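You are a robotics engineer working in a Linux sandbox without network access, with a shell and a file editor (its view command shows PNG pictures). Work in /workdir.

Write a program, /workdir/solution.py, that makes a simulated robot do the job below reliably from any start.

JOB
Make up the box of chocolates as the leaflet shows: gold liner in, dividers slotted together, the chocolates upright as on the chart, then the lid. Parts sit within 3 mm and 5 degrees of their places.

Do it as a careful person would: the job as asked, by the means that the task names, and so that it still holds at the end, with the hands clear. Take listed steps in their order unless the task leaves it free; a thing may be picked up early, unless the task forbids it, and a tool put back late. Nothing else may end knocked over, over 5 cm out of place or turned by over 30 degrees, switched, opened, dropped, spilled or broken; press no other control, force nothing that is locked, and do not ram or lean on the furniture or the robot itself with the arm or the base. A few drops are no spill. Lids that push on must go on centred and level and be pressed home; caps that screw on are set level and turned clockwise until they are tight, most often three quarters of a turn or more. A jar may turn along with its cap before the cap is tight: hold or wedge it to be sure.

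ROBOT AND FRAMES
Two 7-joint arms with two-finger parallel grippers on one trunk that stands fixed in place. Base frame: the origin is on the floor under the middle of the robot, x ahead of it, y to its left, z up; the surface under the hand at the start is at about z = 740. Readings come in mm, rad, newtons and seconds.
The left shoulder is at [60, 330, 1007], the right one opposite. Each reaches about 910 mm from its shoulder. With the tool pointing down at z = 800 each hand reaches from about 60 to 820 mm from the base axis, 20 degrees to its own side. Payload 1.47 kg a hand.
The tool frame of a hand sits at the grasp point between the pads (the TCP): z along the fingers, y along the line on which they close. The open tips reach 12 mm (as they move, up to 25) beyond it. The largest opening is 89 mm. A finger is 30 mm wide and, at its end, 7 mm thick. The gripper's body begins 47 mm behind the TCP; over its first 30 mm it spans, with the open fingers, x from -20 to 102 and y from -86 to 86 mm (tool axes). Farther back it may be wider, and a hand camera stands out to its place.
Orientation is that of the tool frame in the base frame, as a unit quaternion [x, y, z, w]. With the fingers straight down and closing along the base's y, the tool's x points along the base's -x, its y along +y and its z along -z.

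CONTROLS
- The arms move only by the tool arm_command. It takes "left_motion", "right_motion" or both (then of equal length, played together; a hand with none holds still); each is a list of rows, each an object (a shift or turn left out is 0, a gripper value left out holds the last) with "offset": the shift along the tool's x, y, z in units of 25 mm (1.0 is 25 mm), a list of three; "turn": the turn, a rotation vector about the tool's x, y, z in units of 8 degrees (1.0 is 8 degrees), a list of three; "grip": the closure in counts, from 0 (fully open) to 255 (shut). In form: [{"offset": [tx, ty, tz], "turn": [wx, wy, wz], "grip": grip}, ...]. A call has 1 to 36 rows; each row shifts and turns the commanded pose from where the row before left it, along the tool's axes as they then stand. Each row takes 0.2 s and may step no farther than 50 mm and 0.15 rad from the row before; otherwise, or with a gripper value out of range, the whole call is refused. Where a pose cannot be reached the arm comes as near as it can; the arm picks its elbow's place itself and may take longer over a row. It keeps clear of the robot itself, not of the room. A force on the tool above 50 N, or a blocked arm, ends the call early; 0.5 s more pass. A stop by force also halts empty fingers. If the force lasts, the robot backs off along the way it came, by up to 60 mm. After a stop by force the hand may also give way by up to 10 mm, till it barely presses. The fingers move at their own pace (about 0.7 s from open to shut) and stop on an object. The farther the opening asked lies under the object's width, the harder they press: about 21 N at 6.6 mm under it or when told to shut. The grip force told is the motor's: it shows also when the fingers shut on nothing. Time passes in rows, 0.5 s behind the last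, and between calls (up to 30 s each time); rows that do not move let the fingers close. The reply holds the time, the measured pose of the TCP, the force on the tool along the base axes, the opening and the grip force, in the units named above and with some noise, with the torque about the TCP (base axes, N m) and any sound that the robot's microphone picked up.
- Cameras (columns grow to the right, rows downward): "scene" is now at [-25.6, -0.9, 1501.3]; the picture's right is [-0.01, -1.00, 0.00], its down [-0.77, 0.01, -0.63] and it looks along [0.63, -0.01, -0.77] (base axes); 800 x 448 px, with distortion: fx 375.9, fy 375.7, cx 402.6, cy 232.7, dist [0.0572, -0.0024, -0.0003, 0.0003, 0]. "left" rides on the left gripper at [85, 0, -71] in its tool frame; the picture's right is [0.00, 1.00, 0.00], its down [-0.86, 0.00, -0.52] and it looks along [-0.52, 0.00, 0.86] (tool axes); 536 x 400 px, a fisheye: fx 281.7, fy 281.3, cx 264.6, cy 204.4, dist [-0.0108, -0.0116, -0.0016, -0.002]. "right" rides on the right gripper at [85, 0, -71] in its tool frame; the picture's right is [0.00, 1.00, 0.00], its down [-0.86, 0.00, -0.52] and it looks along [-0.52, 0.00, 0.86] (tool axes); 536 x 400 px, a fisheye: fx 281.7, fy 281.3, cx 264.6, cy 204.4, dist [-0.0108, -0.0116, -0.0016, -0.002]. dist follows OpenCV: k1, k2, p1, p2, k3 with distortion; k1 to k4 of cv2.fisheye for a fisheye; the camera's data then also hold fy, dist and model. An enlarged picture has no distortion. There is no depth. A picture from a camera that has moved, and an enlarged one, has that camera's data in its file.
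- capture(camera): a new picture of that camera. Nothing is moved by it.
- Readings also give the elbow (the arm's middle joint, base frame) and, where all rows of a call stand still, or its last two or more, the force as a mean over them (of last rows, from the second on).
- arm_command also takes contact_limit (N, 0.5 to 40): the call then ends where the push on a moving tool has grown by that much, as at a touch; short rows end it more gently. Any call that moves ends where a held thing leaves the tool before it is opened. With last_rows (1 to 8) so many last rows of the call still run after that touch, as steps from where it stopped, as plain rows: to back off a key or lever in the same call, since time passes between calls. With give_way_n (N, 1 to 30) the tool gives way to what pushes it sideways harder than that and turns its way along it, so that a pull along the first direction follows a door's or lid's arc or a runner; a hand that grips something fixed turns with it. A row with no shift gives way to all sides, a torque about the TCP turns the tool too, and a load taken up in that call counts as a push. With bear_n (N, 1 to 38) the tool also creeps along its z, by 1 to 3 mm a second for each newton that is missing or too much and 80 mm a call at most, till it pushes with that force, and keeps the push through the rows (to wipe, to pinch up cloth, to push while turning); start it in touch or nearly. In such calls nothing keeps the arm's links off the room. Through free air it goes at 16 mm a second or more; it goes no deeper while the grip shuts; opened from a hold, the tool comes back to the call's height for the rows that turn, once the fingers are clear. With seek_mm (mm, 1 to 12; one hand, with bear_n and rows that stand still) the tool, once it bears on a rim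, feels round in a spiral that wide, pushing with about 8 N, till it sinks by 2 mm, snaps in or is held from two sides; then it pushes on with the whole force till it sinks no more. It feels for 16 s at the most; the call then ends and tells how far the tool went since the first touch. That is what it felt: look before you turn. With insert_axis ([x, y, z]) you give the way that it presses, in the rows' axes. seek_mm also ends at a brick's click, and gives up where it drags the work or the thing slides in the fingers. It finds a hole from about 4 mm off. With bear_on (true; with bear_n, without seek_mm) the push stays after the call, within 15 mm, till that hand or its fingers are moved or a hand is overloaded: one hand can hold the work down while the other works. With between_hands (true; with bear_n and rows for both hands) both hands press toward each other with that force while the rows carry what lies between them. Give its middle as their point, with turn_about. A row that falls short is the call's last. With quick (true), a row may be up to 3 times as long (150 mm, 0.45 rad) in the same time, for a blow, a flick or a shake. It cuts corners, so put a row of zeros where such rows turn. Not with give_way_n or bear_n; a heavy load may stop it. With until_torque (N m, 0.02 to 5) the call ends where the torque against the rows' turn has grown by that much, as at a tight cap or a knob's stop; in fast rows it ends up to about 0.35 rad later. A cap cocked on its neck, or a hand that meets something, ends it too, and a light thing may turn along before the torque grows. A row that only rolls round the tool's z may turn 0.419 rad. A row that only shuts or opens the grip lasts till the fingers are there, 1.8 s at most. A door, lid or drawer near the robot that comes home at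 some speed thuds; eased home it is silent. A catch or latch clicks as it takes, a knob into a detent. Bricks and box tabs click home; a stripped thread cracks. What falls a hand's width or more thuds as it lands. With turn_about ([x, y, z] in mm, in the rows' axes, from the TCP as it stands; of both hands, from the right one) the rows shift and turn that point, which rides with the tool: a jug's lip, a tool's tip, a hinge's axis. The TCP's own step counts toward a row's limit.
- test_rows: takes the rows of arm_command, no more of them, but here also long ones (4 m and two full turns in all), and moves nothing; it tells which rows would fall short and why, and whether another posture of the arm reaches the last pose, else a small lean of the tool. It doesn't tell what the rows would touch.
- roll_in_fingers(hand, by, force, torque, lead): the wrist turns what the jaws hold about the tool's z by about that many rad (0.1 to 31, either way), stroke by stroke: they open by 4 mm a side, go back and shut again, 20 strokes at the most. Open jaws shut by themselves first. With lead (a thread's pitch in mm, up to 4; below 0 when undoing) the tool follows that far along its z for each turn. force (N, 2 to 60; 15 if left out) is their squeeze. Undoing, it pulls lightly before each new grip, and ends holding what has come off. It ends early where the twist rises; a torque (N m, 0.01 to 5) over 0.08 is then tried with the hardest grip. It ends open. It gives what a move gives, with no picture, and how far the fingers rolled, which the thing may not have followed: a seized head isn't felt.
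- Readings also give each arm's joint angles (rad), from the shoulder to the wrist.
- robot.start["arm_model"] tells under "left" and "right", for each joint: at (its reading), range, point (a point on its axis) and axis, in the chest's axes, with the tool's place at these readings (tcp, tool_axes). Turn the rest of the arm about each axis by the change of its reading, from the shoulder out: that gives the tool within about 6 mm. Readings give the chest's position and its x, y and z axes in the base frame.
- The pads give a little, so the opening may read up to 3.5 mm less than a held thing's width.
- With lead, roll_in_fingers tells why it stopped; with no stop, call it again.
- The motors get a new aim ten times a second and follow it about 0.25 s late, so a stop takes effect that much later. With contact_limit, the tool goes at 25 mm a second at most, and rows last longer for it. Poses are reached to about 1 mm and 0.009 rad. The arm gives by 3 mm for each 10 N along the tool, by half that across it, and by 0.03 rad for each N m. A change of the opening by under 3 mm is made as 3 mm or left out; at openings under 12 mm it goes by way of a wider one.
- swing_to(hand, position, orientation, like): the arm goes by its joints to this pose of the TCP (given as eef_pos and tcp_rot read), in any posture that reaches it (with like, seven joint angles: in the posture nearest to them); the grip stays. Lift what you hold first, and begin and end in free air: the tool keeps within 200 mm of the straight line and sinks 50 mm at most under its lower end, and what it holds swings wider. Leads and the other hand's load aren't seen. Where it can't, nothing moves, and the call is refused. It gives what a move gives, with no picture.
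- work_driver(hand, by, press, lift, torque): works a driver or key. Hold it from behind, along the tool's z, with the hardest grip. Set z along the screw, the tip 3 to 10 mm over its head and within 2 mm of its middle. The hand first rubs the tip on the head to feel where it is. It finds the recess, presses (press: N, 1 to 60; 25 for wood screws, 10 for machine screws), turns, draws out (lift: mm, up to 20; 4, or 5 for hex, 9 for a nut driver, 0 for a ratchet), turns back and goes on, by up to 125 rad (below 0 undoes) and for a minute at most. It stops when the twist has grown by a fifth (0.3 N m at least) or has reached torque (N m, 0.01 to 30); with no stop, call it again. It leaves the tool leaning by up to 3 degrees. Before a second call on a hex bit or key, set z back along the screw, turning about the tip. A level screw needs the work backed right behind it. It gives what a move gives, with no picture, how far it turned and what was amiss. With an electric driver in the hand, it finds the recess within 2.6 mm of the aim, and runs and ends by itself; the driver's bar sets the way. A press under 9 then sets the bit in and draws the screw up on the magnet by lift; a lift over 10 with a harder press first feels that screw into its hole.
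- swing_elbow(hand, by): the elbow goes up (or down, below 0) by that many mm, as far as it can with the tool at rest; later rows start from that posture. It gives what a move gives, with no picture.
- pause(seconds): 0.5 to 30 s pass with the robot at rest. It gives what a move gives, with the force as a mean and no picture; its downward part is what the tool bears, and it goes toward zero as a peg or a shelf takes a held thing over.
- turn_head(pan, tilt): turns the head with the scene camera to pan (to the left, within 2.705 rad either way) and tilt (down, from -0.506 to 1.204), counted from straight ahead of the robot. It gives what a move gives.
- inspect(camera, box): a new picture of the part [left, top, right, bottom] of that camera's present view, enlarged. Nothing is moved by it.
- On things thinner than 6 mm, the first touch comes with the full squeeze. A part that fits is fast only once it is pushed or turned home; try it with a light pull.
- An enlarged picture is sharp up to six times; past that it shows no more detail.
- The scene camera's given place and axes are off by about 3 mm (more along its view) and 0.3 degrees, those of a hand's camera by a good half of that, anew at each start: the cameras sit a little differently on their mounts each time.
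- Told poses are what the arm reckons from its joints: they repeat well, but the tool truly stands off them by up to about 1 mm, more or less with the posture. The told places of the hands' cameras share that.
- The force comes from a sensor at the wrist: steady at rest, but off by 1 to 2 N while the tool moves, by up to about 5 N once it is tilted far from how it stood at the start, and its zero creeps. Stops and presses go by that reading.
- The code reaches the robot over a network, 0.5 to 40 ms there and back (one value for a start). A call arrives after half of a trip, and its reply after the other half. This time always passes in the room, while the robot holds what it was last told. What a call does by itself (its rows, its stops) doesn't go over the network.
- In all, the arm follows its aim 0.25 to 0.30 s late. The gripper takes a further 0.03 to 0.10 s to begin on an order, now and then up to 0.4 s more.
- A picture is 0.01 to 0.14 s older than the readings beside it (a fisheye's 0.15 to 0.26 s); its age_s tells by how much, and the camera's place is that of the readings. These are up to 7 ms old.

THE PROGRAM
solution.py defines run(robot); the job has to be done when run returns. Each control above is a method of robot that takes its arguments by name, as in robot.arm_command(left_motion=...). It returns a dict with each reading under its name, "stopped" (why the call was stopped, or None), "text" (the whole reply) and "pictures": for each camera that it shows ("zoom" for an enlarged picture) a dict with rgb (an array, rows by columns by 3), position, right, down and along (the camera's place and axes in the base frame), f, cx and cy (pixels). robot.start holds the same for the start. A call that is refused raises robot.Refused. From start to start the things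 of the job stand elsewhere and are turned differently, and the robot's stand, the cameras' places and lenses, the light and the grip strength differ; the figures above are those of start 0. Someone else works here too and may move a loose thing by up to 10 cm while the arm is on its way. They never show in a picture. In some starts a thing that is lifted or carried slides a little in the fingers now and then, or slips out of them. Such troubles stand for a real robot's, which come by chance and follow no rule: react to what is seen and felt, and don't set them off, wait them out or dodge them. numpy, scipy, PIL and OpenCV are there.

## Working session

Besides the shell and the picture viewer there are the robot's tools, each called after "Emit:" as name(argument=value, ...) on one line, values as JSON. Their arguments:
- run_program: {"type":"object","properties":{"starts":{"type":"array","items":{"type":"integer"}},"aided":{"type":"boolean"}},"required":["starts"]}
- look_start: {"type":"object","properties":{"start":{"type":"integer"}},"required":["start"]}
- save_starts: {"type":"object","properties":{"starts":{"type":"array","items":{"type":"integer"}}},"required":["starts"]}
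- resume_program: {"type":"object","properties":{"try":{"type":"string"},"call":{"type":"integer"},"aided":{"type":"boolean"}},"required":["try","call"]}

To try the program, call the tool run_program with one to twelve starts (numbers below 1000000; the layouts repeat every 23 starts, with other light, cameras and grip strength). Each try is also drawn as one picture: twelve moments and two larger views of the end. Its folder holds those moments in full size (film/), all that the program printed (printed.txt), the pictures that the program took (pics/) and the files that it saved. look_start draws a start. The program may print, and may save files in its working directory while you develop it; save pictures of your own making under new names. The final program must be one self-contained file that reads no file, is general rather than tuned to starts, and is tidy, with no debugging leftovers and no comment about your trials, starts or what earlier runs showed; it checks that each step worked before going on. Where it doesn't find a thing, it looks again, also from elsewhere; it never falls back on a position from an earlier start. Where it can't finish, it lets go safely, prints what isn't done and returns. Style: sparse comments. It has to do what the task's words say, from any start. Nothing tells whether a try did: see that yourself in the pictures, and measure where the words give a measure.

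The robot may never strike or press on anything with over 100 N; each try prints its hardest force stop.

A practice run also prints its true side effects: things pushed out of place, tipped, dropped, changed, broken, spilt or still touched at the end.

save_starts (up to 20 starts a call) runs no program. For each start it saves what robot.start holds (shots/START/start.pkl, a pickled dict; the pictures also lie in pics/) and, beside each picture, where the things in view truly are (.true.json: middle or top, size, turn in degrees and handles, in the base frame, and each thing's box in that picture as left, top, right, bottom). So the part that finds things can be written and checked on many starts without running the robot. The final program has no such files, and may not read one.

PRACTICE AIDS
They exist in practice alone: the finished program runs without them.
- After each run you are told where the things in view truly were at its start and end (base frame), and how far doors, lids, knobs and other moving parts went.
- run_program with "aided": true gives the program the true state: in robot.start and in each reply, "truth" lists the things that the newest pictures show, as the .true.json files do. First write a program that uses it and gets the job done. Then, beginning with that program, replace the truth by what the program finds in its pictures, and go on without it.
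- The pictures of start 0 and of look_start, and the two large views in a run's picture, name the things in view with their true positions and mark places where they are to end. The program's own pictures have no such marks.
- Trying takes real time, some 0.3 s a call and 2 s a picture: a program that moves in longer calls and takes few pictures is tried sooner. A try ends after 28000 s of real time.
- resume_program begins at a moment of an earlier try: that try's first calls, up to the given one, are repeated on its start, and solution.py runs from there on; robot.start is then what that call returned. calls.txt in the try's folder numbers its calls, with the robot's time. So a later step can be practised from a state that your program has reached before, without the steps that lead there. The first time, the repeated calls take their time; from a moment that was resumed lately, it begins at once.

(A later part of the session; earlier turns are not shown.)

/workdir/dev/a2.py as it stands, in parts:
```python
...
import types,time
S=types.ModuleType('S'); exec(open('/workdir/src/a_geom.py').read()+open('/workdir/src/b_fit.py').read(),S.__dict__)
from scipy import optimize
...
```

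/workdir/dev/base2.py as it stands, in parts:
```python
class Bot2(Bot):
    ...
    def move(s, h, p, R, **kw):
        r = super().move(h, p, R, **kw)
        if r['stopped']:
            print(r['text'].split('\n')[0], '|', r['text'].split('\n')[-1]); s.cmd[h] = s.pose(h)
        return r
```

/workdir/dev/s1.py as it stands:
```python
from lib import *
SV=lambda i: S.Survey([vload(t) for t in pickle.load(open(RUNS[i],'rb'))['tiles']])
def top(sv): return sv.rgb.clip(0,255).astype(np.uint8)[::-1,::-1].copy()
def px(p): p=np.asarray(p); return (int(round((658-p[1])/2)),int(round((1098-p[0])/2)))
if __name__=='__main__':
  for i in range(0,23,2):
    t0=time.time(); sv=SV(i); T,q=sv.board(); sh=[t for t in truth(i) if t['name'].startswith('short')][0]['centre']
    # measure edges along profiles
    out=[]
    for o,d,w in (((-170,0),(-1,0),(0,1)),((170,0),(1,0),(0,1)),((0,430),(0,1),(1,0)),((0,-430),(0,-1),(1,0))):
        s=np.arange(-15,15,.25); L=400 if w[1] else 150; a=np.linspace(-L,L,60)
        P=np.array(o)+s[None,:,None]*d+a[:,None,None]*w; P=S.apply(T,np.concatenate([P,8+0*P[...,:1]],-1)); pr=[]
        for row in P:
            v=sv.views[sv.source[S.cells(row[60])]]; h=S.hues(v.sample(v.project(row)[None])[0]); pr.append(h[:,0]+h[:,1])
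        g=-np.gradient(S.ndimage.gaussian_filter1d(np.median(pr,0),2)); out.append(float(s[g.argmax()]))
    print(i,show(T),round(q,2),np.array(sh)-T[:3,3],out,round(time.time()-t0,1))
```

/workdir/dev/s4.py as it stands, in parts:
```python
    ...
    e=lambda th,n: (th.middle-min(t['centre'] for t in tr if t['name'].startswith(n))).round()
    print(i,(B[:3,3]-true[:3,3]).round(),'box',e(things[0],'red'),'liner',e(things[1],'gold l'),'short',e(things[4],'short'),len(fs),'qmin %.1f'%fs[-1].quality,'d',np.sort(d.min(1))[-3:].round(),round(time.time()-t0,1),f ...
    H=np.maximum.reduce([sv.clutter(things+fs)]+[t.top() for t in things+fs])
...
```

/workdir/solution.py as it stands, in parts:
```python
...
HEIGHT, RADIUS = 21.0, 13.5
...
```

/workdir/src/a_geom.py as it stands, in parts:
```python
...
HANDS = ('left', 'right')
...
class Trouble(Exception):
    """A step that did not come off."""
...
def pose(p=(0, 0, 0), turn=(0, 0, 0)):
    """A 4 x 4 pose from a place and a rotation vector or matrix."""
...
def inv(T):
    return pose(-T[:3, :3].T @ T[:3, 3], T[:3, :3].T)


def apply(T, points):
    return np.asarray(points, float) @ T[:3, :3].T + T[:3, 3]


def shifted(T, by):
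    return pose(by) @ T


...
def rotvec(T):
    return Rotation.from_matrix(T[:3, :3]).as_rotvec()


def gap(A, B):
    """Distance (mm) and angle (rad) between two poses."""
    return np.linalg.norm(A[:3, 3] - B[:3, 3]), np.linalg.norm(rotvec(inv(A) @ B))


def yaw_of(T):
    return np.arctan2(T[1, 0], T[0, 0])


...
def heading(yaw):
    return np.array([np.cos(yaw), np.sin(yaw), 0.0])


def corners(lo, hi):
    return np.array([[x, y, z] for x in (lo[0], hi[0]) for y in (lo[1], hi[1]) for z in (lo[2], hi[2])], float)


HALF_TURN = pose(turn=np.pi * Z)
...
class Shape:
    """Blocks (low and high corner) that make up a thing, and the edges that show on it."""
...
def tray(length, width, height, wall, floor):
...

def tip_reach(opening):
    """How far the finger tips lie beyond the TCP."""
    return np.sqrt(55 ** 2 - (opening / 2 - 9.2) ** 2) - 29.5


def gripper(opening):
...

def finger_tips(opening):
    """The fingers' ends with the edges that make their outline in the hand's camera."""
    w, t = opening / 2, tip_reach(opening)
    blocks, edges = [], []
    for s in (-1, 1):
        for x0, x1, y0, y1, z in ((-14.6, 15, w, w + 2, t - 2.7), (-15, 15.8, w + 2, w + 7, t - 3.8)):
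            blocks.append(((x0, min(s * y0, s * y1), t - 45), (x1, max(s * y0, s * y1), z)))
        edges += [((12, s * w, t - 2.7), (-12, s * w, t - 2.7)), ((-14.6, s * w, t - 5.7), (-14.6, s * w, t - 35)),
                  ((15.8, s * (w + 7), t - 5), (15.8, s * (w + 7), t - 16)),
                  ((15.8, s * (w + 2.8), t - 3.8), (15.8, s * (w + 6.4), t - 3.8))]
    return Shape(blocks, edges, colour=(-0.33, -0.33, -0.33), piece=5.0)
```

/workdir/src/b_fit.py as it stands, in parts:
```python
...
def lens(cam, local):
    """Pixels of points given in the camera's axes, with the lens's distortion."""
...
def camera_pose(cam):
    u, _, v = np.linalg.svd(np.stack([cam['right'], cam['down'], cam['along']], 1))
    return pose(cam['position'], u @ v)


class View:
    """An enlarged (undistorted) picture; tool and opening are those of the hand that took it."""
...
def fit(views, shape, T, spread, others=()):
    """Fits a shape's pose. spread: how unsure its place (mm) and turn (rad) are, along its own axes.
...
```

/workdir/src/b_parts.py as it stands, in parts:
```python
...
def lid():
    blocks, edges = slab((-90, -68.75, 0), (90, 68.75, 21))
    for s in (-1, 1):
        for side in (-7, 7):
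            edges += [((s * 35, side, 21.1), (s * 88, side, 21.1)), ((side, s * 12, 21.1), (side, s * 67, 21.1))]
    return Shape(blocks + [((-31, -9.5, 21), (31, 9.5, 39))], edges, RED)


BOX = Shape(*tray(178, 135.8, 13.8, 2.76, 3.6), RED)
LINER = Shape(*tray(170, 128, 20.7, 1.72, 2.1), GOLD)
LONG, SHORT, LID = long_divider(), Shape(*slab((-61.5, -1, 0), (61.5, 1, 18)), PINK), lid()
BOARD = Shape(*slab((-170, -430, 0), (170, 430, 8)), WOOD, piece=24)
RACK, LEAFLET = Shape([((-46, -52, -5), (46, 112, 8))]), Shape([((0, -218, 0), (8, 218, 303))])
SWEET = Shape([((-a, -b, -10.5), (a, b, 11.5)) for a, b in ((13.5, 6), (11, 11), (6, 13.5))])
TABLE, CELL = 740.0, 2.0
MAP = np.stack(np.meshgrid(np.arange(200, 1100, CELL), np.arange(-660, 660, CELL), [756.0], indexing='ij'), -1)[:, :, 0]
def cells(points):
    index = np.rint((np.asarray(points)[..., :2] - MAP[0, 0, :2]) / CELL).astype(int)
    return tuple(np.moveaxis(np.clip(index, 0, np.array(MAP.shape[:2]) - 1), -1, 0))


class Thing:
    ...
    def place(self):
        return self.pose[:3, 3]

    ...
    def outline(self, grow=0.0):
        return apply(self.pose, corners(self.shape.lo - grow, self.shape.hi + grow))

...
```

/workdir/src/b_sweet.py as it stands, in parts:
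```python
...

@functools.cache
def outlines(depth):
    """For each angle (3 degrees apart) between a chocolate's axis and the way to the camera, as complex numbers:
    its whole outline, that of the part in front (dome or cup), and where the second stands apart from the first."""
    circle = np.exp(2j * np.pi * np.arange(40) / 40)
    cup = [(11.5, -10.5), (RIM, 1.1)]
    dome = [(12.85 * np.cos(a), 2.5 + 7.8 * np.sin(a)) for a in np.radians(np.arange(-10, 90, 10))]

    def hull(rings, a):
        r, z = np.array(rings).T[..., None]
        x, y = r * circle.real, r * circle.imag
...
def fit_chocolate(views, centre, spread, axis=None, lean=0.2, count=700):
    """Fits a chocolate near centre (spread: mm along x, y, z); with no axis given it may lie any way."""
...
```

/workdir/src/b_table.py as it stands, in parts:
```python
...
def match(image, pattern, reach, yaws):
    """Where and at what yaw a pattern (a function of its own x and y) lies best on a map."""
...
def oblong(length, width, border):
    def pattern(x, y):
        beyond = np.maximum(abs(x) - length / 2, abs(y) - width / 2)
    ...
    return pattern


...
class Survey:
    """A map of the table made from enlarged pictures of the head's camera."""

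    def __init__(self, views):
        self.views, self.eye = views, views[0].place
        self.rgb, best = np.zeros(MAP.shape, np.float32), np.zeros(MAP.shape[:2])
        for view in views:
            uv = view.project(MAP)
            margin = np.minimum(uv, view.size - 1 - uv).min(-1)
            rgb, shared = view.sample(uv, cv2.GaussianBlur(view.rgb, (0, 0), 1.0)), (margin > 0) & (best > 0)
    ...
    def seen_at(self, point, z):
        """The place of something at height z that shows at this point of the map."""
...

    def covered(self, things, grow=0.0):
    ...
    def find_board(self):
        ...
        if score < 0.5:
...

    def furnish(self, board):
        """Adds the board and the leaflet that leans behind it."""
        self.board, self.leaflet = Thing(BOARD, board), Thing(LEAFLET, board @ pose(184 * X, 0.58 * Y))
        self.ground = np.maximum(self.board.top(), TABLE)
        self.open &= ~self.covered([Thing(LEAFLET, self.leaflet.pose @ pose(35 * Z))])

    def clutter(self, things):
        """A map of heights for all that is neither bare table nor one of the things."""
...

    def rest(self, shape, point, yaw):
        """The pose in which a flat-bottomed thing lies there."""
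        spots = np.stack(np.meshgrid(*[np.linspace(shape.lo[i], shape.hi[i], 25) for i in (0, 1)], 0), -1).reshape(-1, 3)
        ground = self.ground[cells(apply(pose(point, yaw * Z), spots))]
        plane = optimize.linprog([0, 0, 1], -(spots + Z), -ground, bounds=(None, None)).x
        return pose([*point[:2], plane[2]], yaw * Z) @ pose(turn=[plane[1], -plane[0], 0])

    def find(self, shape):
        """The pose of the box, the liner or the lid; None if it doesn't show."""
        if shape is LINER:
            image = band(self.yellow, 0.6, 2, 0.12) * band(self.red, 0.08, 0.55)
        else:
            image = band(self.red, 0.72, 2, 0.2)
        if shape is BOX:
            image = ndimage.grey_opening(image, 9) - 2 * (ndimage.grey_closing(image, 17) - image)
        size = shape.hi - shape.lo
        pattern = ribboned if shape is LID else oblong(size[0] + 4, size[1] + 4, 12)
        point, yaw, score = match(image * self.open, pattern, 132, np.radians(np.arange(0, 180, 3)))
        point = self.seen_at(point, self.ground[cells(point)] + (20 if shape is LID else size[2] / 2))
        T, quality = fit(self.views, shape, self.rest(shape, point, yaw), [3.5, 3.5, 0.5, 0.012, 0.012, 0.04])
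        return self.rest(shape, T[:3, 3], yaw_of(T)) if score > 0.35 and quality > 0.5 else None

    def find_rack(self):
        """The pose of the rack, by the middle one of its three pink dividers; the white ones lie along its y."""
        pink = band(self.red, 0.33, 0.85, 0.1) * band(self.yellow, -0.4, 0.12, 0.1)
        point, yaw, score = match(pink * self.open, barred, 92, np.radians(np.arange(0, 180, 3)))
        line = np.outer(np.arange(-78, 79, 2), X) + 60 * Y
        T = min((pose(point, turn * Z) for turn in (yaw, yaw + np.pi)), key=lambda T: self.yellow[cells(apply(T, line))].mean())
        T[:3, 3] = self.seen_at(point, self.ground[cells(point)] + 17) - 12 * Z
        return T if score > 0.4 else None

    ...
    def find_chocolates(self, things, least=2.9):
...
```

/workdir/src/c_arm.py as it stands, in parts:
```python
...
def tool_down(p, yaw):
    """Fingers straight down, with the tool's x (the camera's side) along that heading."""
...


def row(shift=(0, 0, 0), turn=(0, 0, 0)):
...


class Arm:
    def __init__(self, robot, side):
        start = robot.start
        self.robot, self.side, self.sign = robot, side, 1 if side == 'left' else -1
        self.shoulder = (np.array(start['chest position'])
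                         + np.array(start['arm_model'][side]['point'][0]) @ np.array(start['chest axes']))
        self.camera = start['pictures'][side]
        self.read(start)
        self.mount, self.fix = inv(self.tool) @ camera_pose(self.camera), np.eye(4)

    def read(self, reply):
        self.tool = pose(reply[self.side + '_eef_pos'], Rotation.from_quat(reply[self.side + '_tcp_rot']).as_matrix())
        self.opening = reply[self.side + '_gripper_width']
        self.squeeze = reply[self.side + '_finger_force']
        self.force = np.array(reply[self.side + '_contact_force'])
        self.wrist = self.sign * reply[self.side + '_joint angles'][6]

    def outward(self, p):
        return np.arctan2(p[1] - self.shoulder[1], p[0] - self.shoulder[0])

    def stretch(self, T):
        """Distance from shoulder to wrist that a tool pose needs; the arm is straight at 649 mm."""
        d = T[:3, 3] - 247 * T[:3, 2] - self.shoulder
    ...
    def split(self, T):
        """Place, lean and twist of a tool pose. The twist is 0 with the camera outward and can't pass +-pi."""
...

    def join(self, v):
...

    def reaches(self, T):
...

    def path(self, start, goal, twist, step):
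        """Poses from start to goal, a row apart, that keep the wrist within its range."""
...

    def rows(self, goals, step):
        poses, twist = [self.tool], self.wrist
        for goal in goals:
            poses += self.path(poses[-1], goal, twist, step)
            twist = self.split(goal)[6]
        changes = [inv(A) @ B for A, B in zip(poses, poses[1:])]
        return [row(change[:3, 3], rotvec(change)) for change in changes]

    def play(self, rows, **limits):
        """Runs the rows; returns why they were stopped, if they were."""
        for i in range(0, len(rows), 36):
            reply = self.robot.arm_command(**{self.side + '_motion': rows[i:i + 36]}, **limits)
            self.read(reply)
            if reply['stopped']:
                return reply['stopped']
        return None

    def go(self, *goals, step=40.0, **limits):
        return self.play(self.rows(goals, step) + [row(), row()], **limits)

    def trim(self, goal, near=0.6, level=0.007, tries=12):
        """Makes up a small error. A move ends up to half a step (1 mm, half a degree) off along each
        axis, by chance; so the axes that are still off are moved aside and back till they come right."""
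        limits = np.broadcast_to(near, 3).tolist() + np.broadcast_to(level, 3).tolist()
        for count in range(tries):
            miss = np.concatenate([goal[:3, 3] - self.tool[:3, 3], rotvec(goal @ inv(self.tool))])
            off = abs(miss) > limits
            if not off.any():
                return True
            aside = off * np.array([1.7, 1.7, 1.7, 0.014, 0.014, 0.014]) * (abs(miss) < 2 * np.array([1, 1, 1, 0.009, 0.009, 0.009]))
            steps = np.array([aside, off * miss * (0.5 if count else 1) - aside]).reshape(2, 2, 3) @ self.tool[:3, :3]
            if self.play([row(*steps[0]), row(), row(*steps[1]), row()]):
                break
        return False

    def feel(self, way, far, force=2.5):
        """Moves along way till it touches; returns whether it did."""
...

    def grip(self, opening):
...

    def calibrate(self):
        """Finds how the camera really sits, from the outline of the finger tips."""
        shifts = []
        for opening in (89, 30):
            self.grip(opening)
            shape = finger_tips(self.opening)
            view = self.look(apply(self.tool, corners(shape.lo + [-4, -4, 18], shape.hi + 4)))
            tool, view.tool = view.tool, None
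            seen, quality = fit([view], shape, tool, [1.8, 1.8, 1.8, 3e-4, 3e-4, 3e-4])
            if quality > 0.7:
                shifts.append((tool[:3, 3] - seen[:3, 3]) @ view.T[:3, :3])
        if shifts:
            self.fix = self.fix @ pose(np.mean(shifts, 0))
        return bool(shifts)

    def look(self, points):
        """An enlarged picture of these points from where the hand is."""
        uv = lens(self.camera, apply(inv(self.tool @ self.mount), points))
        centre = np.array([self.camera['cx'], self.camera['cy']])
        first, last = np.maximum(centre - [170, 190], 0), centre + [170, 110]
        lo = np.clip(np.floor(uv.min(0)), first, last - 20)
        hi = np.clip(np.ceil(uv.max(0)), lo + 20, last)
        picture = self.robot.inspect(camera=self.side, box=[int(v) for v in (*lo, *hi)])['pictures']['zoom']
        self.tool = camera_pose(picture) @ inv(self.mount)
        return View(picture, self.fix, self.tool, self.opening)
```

```bash
cd /workdir && python3 - <<'EOF'
s=open('src/b_table.py').read()
a=s.index("    def rest(self"); b=s.index("    def find(self, shape)")
s=s[:a]+'''    def rests(self, shape, point, yaw):
        """The poses in which a flat-bottomed thing may lie there; over an edge it may tip or not."""
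        spots = np.stack(np.meshgrid(*[np.linspace(shape.lo[i], shape.hi[i], 25) for i in (0, 1)], 0), -1).reshape(-1, 3)
        ground, planes = self.ground[cells(apply(pose(point, yaw * Z), spots))], []
        for weight in (0 * X, 25 * X, -25 * X, 25 * Y, -25 * Y):
            plane = optimize.linprog(weight + Z, -(spots + Z), -ground, bounds=(None, None)).x
            if all(abs(plane - other)[:2].max() > 0.02 for other in planes):
                planes.append(plane)
        return [pose([*point[:2], c], yaw * Z) @ pose(turn=[b, -a, 0]) for a, b, c in planes]

'''+s[b:]
a=s.index("        point = self.seen_at(point, self.ground[cells(point)] + (20"); b=s.index("    def find_rack")
s=s[:a]+'''        fits, rise = [], 20 if shape is LID else size[2] / 2
        for T in self.rests(shape, self.seen_at(point, TABLE + 6 + rise), yaw):
            T[:2, 3] = self.seen_at(point, T[2, 3] + rise)[:2]
            fits.append(fit(self.views, shape, T, [4, 4, 0.5, 0.006, 0.006, 0.04]))
        T, quality = max(fits, key=lambda result: result[1])
        return T if score > 0.35 and quality > 0.5 else None

'''+s[b:]
s=s.replace('''        """Adds the board and the leaflet that leans behind it."""''','''        """Adds the board, the chart on it and the leaflet that leans behind it."""''')
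s=s.replace('''        self.open &= ~self.covered([Thing(LEAFLET''','''        paper = self.grey * ndimage.binary_erosion(self.covered([self.board]), iterations=4)
        point, yaw, score = match(paper, oblong(*(CHART.hi - CHART.lo)[:2], 10), 128, np.radians(np.arange(0, 180, 3)))
        if score > 0.3:
            self.ground = np.maximum(self.ground, Thing(CHART, pose(self.seen_at(point, TABLE + 10), yaw * Z)).top())
        self.dev = score, point, yaw
        self.open &= ~self.covered([Thing(LEAFLET''')
open('src/b_table.py','w').write(s)
s=open('src/b_parts.py').read()
s=s.replace("SWEET = ","CHART = Shape([((-93, -67, -2), (93, 67, 0))])\nSWEET = ")
open('src/b_parts.py','w').write(s)

s=open('src/a_geom.py').read()
s=s.replace('''def finger_tips(opening):''','''@functools.cache
def hand_points(opening):
    """Points all over the hand, with its camera and wrist; all but the fingers are drawn a little large."""
    w = opening / 2
    body = [((-25, -62 - 0.6 * w, -82), (25, 62 + 0.6 * w, -44)), ((20, -36, -115), (107, 36, -44)),
            ((-46, -50, -290), (46, 50, -66))]
    return np.vstack([skin(gripper(opening).blocks[2:], 4.0), skin(body, 8.0)])


def finger_tips(opening):''')
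s=s.replace('''def tip_reach(opening):''','''def skin(blocks, spacing):
    """Points on the faces of blocks."""
    points = []
    for lo, hi in np.array(blocks, float):
        grid = np.stack(np.meshgrid(*[np.linspace(a, b, int((b - a) / spacing) + 2) for a, b in zip(lo, hi)]), -1)
        points.append(grid[((grid == lo) | (grid == hi)).any(-1)])
    return np.vstack(points)


def tip_reach(opening):''')
open('src/a_geom.py','w').write(s)

s=open('src/c_arm.py').read()
s=s.replace('''        self.mount, self.fix = inv(self.tool) @ camera_pose(self.camera), np.eye(4)
''','''        self.mount, self.fix = inv(self.tool) @ camera_pose(self.camera), np.eye(4)
        self.home = self.join(np.array([300, 520 * self.sign, 1000, 0, 0, 0, 0]))
        self.load, self.hold, self.width = None, np.eye(4), 0.0
''')
s=s.replace('''        self.wrist = self.sign * reply[self.side + '_joint angles'][6]
''','''        self.wrist = self.sign * reply[self.side + '_joint angles'][6]

    def bulk(self):
        """Points all over the hand and its load, in the tool's frame."""
        load = [apply(self.hold, skin(self.load.shape.blocks, 7.0))] if self.load else []
        return np.vstack([hand_points(round(self.opening))] + load)
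''')
a=s.index("    def rows(self, goals"); b=s.index("    def trim(self")
s=s[:a]+'''    def rows(self, goals, step):
        poses, twist = [self.tool], self.wrist
        for goal in goals:
            if max(np.divide(gap(poses[-1], goal), (0.1, 0.001))) > 1:
                poses += self.path(poses[-1], goal, twist, step) + [goal]
                twist = self.split(goal)[6]
        changes = [inv(A) @ B for A, B in zip(poses, poses[1:])]
        return [row(change[:3, 3], rotvec(change)) for change in changes]

    def play(self, rows, **limits):
        """Runs the rows; returns why they were stopped, if they were."""
        for i in range(0, len(rows), 36):
            reply = self.robot.arm_command(**{self.side + '_motion': rows[i:i + 36]}, **limits)
            self.read(reply)
            if self.load:
                self.load.pose = self.tool @ self.hold
                if abs(self.opening - self.width) > min(2.0, 0.6 * self.width):
                    raise Trouble(f'the {self.load.name} slipped in the fingers')
            if reply['stopped']:
                return reply['stopped']
        return None

    def go(self, *goals, **limits):
        stopped = self.play(self.rows(goals, 30.0 if self.load else 42.0) + [row()], **limits)
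        if stopped:
            raise Trouble(f'the {self.side} arm was stopped: {stopped}')

'''+s[b:]
a=s.index("    def calibrate(self")
s=s[:a]+'''    def calibrate(self):
        """Finds how the camera really sits, from the outline of the finger tips."""
        shifts = []
        for opening in (89, 30):
            self.grip(opening)
            shape = finger_tips(self.opening)
            views = self.look(apply(self.tool, corners(shape.lo + [-4, -4, 18], shape.hi + 4)))
            for view in views:
                view.tool = None
            seen, quality = fit(views, shape, self.tool, [1.8, 1.8, 1.8, 3e-4, 3e-4, 3e-4])
            if quality > 0.7:
                shifts.append((self.tool[:3, 3] - seen[:3, 3]) @ views[0].T[:3, :3])
        if shifts:
            self.fix = self.fix @ pose(np.mean(shifts, 0))

    def look(self, points):
        """Enlarged pictures of these points from where the hand is."""
        uv = lens(self.camera, apply(inv(self.tool @ self.mount), points))
        centre = np.array([self.camera['cx'], self.camera['cy']])
        first, last = np.maximum(centre - [235, 190], 0), np.minimum(centre + [235, 175], self.camera['rgb'].shape[1::-1])
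        lo = np.clip(uv.min(0), first, last - 20)
        hi = np.clip(uv.max(0), lo + 20, last)
        us, vs = [np.linspace(a, b, int((b - a) / 300) + 2).astype(int).tolist() for a, b in zip(lo, hi)]
        views = []
        for left, right in zip(us, us[1:]):
            for top, bottom in zip(vs, vs[1:]):
                picture = self.robot.inspect(camera=self.side, box=[left, top, right, bottom])['pictures']['zoom']
                self.tool = camera_pose(picture) @ inv(self.mount)
                views.append(View(picture, self.fix, self.tool, self.opening))
        return views
'''
open('src/c_arm.py','w').write(s)
EOF
cat > src/d_grasp.py <<'EOF'


# ---------------------------------------------------------------- ways to take hold

class Grasp:
    """A tool pose, how wide to open for it, the width to be felt there and the opening to ask for."""

    def __init__(self, tool, opening, width, asked, cost):
        self.tool, self.opening, self.width, self.asked, self.cost = tool, opening, width, asked, cost
        self.arm = self.turn = None


def pinch(point, along, pitch, width, low, aside=None):
    """The tool pose that grips at point with its pads along a level direction, its fingers pitched toward that
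    direction and the lowest corner of their tips `low` mm under the point."""
    aside = np.clip(20 * pitch, -8, 8) if aside is None else aside
    depth = (low - 15 * abs(np.sin(pitch)) + aside * np.sin(pitch)) / np.cos(pitch)
    upright = pose(point, np.stack([along, np.cross(along, Z), -Z], 1))
    return upright @ pose(turn=pitch * Y) @ pose([aside, 0, depth - tip_reach(width)])


def wall_grasps(tray):
    width = 2.8 if tray.shape is BOX else 1.8
    a, b, top = tray.shape.hi - [width / 2, width / 2, 0]
    spots = [((x, s * b, top), X) for s in (-1, 1) for x in (0, -30, 30, -60, 60)]
    spots += [((s * a, y, top), Y) for s in (-1, 1) for y in (0, -43, 43)]
    for point, along in spots:
        lever = 0.03 * abs(point @ along) + 0.02 * abs(point @ (X + Y - along))
        for pitch in (0, 0.15, 0.3, 0.45, 0.6):
            for side in (-1, 1):
                tool = tray.pose @ pinch(point, side * along, pitch, width, 7.5 + 2 * pitch)
                yield Grasp(tool, 14, width, 0, lever + 3 * pitch)


def edge_grasps(divider):
    for side in (-1, 1):
        for pitch in (0, 0.15, 0.3):
            yield Grasp(divider.pose @ pinch(18 * Z, side * X, pitch, 2, 7.5), 13, 2.0, 0, 10 * pitch)


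def bow_grasps(lid):
    for along, opening, width, asked, cost in ((X, 34, 17.7, 10, 0.0), (Y, 80, 57.0, 53, 1.0)):
        for pitch in (0, 0.1, 0.2, 0.3, 0.4, 0.5, 0.6):
            for side in (-1, 1):
                tool = lid.pose @ pinch(31 * Z, side * along, pitch, width, 7.5, 12 * pitch)
                yield Grasp(tool, opening, width, asked, cost + 3 * pitch)


def sweet_grasps(sweet, level):
    """Straight down and high on the cup, for the box; else any way that brings it nearer and more upright."""
    axis = sweet.pose[:3, 2]
    rim = sweet.place + 1.3 * axis
    low = rim[2] - sweet.place[2] + 8.0
    if sweet.tilt < 0.8:
        for yaw in np.arange(24) * np.pi / 12:
            crooked = 3 * abs(np.cross(heading(yaw), Z) @ axis)
            if level:
                yield Grasp(pinch(rim, heading(yaw), 0, 26, 3.5), 40, 26.5, 23.5, -10)
            for pitch in np.arange(0, 1.15, 0.14):
                grasp = Grasp(pinch(rim, heading(yaw), pitch, 26, low), 42, 26.5, 23, crooked + 2 * pitch)
                grasp.turn = 0.0
                yield grasp
        return
    pitches = np.arange(-0.5, 1.15, 0.2)
    for yaw in np.arange(0, 2 * np.pi, np.pi / (12 if sweet.tilt > 2.8 else 1)) + np.arctan2(axis[1], axis[0]):
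        lean = np.arctan2(axis @ heading(yaw), axis[2])
        for first in pitches:
            for last in pitches:
                left = abs((lean - last + first + np.pi) % (2 * np.pi) - np.pi)
                aside = np.clip(10 * first, -4, 7)
                grasp = Grasp(pinch(rim, heading(yaw), first, 26, low, aside), 42, 26.5, 22,
                              4 * max(left, 0.15) + 0.5 * (abs(first) + abs(last)))
                grasp.turn = last - first
                yield grasp
EOF
cat > src/e_place.py <<'EOF'


# ---------------------------------------------------------------- finding, fetching and carrying things

def lifted(T, level):
    return shifted(T, max(level - T[2, 3], 0) * Z)


def room(heights, points):
    return (points[:, 2] - heights[cells(points)]).min()


class Workplace:
    """Keeps track of what lies where, and moves the arms among it."""

    def __init__(self, robot):
        self.robot = robot
        self.arms = [Arm(robot, side) for side in HANDS]
        self.box, self.liner = Thing(BOX, None, 'box'), Thing(LINER, None, 'liner')
        self.lid, self.rack = Thing(LID, None, 'lid'), Thing(RACK, None, 'rack')
        self.dividers = [Thing(shape, None, name + ' divider') for shape, name in 2 * [(LONG, 'long')] + 3 * [(SHORT, 'short')]]
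        self.sweets, self.packed = [], {}
        self.head, self.head_fix = None, np.eye(4)
        self.survey, self.board, self.fixed = None, None, np.full(MAP.shape[:2], TABLE + 100)

    @property
    def things(self):
        parts = [self.box, self.liner, self.lid, self.rack] + self.dividers + self.sweets
        return [thing for thing in dict.fromkeys(parts + list(self.packed)) if thing.pose is not None]

    @property
    def base(self):
        """The part that the next one goes into."""
        return self.liner if self.liner in self.packed else self.box

    def move_base(self, T):
        change = T @ inv(self.base.pose)
        for thing in [self.box, *self.packed]:
            thing.pose = change @ thing.pose

    def heights(self, margin, without=()):
        held = [arm.load for arm in self.arms]
        tops = [thing.top() for thing in self.things if thing not in held and thing not in without]
        return ndimage.maximum_filter(np.maximum.reduce([self.fixed] + tops), 2 * round(margin / CELL) + 1)

    def travel(self, arm, goal, clear=12.0):
        """Up as far as is needed, across and down; the other arm makes way."""
        for other in self.arms:
            if other is not arm and gap(goal, arm.home)[0] > 1:
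                self.park(other)
        heights, points = self.heights(12), arm.bulk()
        level = min(arm.tool[2, 3], goal[2, 3])
        while True:
            start, end = lifted(arm.tool, level), lifted(goal, level)
            lack = clear - min(room(heights, apply(T, points)) for T in [start] + arm.path(start, end, arm.wrist, 12))
            if lack <= 0 or level > 1080:
                return arm.go(start, end, goal)
            level += lack + 1

    def park(self, arm):
        if gap(arm.tool, arm.home)[0] > 10:
            self.travel(arm, arm.home, 30.0)

    def behold(self, arm, points, far, yaw=None):
        """Pictures of these points from about that far beyond the TCP."""
        middle, heights = (points.min(0) + points.max(0)) / 2, self.heights(12)
        yaw = arm.outward(middle) if yaw is None else yaw
        ways = [(pitch, turn) for pitch in np.arange(0, 1.1, 0.15) for turn in np.arange(-np.pi, np.pi, np.pi / 8)]
        for pitch, turn in sorted(ways, key=lambda way: 4 * way[0] + abs(way[1])):
            T = tool_down(middle, yaw + turn) @ pose(turn=pitch * Y) @ pose([-28, 0, -far])
            if arm.reaches(T) and room(heights, apply(T, arm.bulk())) > 12:
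                self.travel(arm, T)
                return arm.look(points)
        raise Trouble('there is no place to look from')

    def head_look(self, points):
        uv = lens(self.head, apply(inv(self.head_fix @ camera_pose(self.head)), points))
        last = np.array(self.head['rgb'].shape[1::-1]) - 1
        box = np.concatenate([np.clip(uv.min(0), 0, last - 10), np.clip(uv.max(0), 10, last)])
        view = View(self.robot.inspect(camera='scene', box=box.astype(int).tolist())['pictures']['zoom'])
        view.move(self.head_fix)
        return view

    def overview(self):
        for arm in self.arms:
            self.park(arm)
        return [self.head_look(corners((x0, y0, TABLE), (x1, y1, TABLE + 30)))
                for x0, x1 in ((270, 640), (600, 1040)) for y0, y1 in ((170, 590), (-190, 230), (-550, -130))]

    def begin(self):
        """Brings the three cameras into agreement, by the fingers and by two corners of the board."""
        for arm in self.arms:
            arm.calibrate()
        self.robot.turn_head(pan=0.03, tilt=0.9)
        self.head = self.robot.capture(camera='scene')['pictures']['scene']
        views = self.overview()
        rough = Survey(views).find_board()
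        board = pose([*rough[:2, 3], TABLE], yaw_of(rough) * Z)
        close = [view for arm in self.arms for view in self.behold(
            arm, apply(board, corners((-200, 300 * arm.sign, 0), (-40, 460 * arm.sign, 8))), 170)]
        exact, quality = fit(close, BOARD, board, [5, 5, 0.3, 0.001, 0.001, 0.008])
        self.board = exact if quality > 0.5 else board
        self.head_fix = self.board @ inv(rough)
        for view in views:
            view.move(self.head_fix)
        self.look_round(views)

    def look_round(self, views=None):
        """Finds all the parts anew."""
        survey = self.survey = Survey(views or self.overview())
        survey.furnish(self.board)
        T = survey.find(LID if self.lid in self.packed else self.base.shape)
        if T is not None and self.packed:
            seen = self.lid if self.lid in self.packed else self.liner
            T = min((T, T @ HALF_TURN), key=lambda T: gap(T, seen.pose)[1])
            self.move_base(T @ inv(seen.pose) @ self.base.pose)
        elif T is not None:
            self.box.pose = T
        for thing in (self.liner, self.lid):
            if thing not in self.packed:
                thing.pose = survey.find(thing.shape)
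        if self.rack.pose is None:
            self.rack.pose = survey.find_rack()
            for divider, slot in zip(self.dividers, (2, 3, -1, 0, 1)):
                divider.pose = None if self.rack.pose is None else self.rack.pose @ pose(30 * slot * Y)
        self.sweets = []
        self.sweets = survey.find_chocolates(self.things)
        self.fixed = survey.clutter(self.things)

    def covers(self, thing):
        """The things near one that may hide some of it."""
        held = [arm.load for arm in self.arms]
        return [(other.shape, other.pose, 2.0 if other in held else 0.3) for other in self.things
                if other is not thing and np.linalg.norm(other.place - thing.place) < 170]

    def is_level(self, thing):
        """Whether the ground under a thing is even."""
        ground = self.survey.ground[cells(apply(thing.pose, skin([(thing.shape.lo - 3, thing.shape.hi + 3)], 5.0)))]
        return np.ptp(ground) < 1

    def locate(self, thing, views, unsure):
        """Fits a loose thing to a hand's pictures, starting within about `unsure` mm of it."""
        level = self.is_level(thing)
        if thing.shape is SWEET:
            found = fit_chocolate(views, thing.place, [unsure, unsure, 0.7 if level else 2.5])
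            if found.quality < 2.7:
                raise Trouble('a chocolate is not where it was')
            if level and found.tilt < 0.5:
                found.place[2] = self.survey.ground[cells(found.place)] + HEIGHT / 2
                found = fit_chocolate(views, found.place, [1, 1, 0.05], Z, 0.01)
            thing.pose, thing.kind = found.pose, found.kind
            return
        if thing in self.dividers:
            spread = [unsure, unsure, 0.4, 0.02, 0.003, 0.006 * unsure]
        else:
            spread = [unsure, unsure] + ([0.4, 0.003, 0.003] if level else [1.5, 0.02, 0.02]) + [0.01 * unsure]
        T, quality = fit(views, thing.shape, thing.pose, spread, self.covers(thing))
        if quality < 0.55:
            raise Trouble(f'the {thing.name} is not where it was')
        thing.pose = T

    def choose(self, thing, arms=None):
        """The best grasp that an arm reaches with room to spare."""
        if thing.shape is SWEET:
            grasps = sweet_grasps(thing, self.is_level(thing) and thing.tilt < 0.1)
        else:
            grasps = {BOX: wall_grasps, LINER: wall_grasps, LID: bow_grasps}.get(thing.shape, edge_grasps)(thing)
        options = []
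        for grasp in grasps:
            for arm in arms or self.arms:
                stretch = max(arm.stretch(grasp.tool), arm.stretch(shifted(grasp.tool, 45 * Z)))
                if stretch < 632 and arm.reaches(grasp.tool):
                    cost = grasp.cost + 0.3 * abs(arm.split(grasp.tool)[6]) + stretch / 400 + max(stretch - 610, 0) / 40
                    options.append((cost - 0.4 * (gap(arm.tool, grasp.tool)[0] < 200), len(options), arm, grasp))
        tight, wide = self.heights(2, [thing]), self.heights(8, [thing])
        best = (np.inf, None, None)
        for cost, _, arm, grasp in sorted(options):
            if cost > best[0]:
                break
            points = apply(grasp.tool, hand_points(grasp.opening))
            cost += 1.5 * (room(wide, points) < 0.5)
            if cost < best[0] and room(tight, points) > 0.5:
                best = (cost, arm, grasp)
        if best[1] is None:
            raise Trouble(f'no hand can take the {thing.name}')
        best[2].arm = best[1]
        return best[2]

    def pick(self, thing):
        """Looks at a thing, takes it and lifts it; returns the grasp."""
        grasp, views, unsure = self.choose(thing), [], 3.0
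        if thing.shape is not SWEET:
            views = self.behold(grasp.arm, thing.outline(14), 70 if thing in self.dividers else 120, yaw_of(grasp.tool))
            self.locate(thing, views, unsure)
            grasp, unsure = self.choose(thing, [grasp.arm]), 1.0
        for _ in range(4):
            arm, above = grasp.arm, shifted(grasp.tool, 45 * Z)
            arm.grip(grasp.opening)
            self.travel(arm, above)
            latest = arm.look(thing.outline(16 if thing.shape is SWEET else 6))
            self.locate(thing, latest, unsure)
            if views:
                self.locate(thing, views + latest, 1.0)
            grasp, views, unsure = self.choose(thing), latest, 1.5
            distance, turn = gap(shifted(grasp.tool, 45 * Z), above)
            if grasp.arm is arm and distance < 8 and turn < 0.3:
                break
        arm = grasp.arm
        arm.grip(grasp.opening)
        self.travel(arm, shifted(grasp.tool, 25 * Z), 0.0)
        arm.trim(shifted(grasp.tool, 25 * Z), 0.7)
        if arm.feel(-Z, arm.tool[2, 3] - grasp.tool[2, 3], 5.0) and arm.tool[2, 3] - grasp.tool[2, 3] > 2.5:
            raise Trouble(f'the fingers met something at the {thing.name}')
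        arm.grip(grasp.asked)
        if arm.opening < max(0.5 * grasp.width, grasp.asked + 1) or arm.opening > 1.1 * grasp.width + 1.5:
            raise Trouble(f'the {thing.name} is not in the fingers')
        arm.load, arm.hold, arm.width = thing, inv(arm.tool) @ thing.pose, arm.opening
        if thing.shape is not SWEET or grasp.turn is None:
            arm.hold = squared(arm.hold, inv(grasp.tool) @ thing.pose)
        arm.go(shifted(arm.tool, 20 * Z))
        return grasp
EOF
cd dev && sed -i 's/print(i,(B\[:3,3\]-true\[:3,3\]).round(),/print(i,np.round(sv.dev[0],2),(sv.dev[1]-true[:3,3]).round()[:2],round(sv.dev[2],2),/' s4.py && python3 s4.py 1 2 9 10 15 19 3 14; sed -n 1,12p /workdir/runs/020*/calls.txt | cut -c1-200; grep -i -h "stopp\|left the\|slip" /workdir/runs/020*/log.txt | head
```

```text
1 0.61 [90. -1.] 1.57 box [ 0. -0. -0.] liner [1. 1. 1.] short [-1. -2. -0.] 12 qmin 4.7 d [1. 1. 3.] 5.0
2 0.69 [88. -1.] 1.57 box [-1. -0. -0.] liner [2. 1. 1.] short [ 1. -5. -0.] 12 qmin 4.6 d [1. 1. 2.] 5.6
9 0.67 [88.  1.] 1.57 box [0. 0. 0.] liner [1. 1. 1.] short [ 1. -4. -0.] 12 qmin 4.2 d [1. 2. 3.] 5.1
10 0.71 [88. -1.] 1.57 box [-0. -0.  1.] liner [1. 1. 1.] short [ 2. -2. -0.] 12 qmin 4.4 d [1. 2. 2.] 4.8
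15 0.66 [88. -1.] 1.57 box [ 0. -0. -1.] liner [1. 1. 1.] short [ 2. -2. -0.] 12 qmin 4.1 d [2. 2. 4.] 4.9
19 0.67 [88.  1.] 1.57 box [-1. -0. -0.] liner [ 2.  1. -1.] short [ 1. -4. -0.] 12 qmin 4.3 d [1. 1. 1.] 5.3
3 0.63 [92. -1.] 1.57 box [0. 0. 1.] liner [ 2.  0. -0.] short [ 2. -5. -0.] 12 qmin 3.5 d [1. 1. 3.] 4.7
14 0.67 [90.  1.] 1.57 box [ 1. -0.  0.] liner [1. 0. 0.] short [ 3. -5. -0.] 12 qmin 3.6 d [1. 1. 3.] 4.4
1 1.0 s arm_command
2 1.0 s inspect
3 2.4 s arm_command
4 2.4 s inspect
5 9.6 s arm_command
6 10.7 s swing_elbow
7 11.7 s arm_command
8 11.7 s inspect
9 13.3 s arm_command
10 13.3 s inspect
11 20.5 s arm_command
12 21.6 s swing_elbow
set [674.1 230.  786.4] w 2.0 24.3 F [0.3 0.1 0.3] stopped in row 6 (left hand): the force on the tool changed 
set [ 744.1 -271.9  810.1] w 0.0 21.7 F [-0.5 -0.4  0.8] stopped in row 2 (right hand): the force on the tool changed
set [ 741.1 -269.9  792.7] w 56.8 14.8 F [-1. -1.  1.] stopped in row 6 (right hand): the force on the tool changed
```

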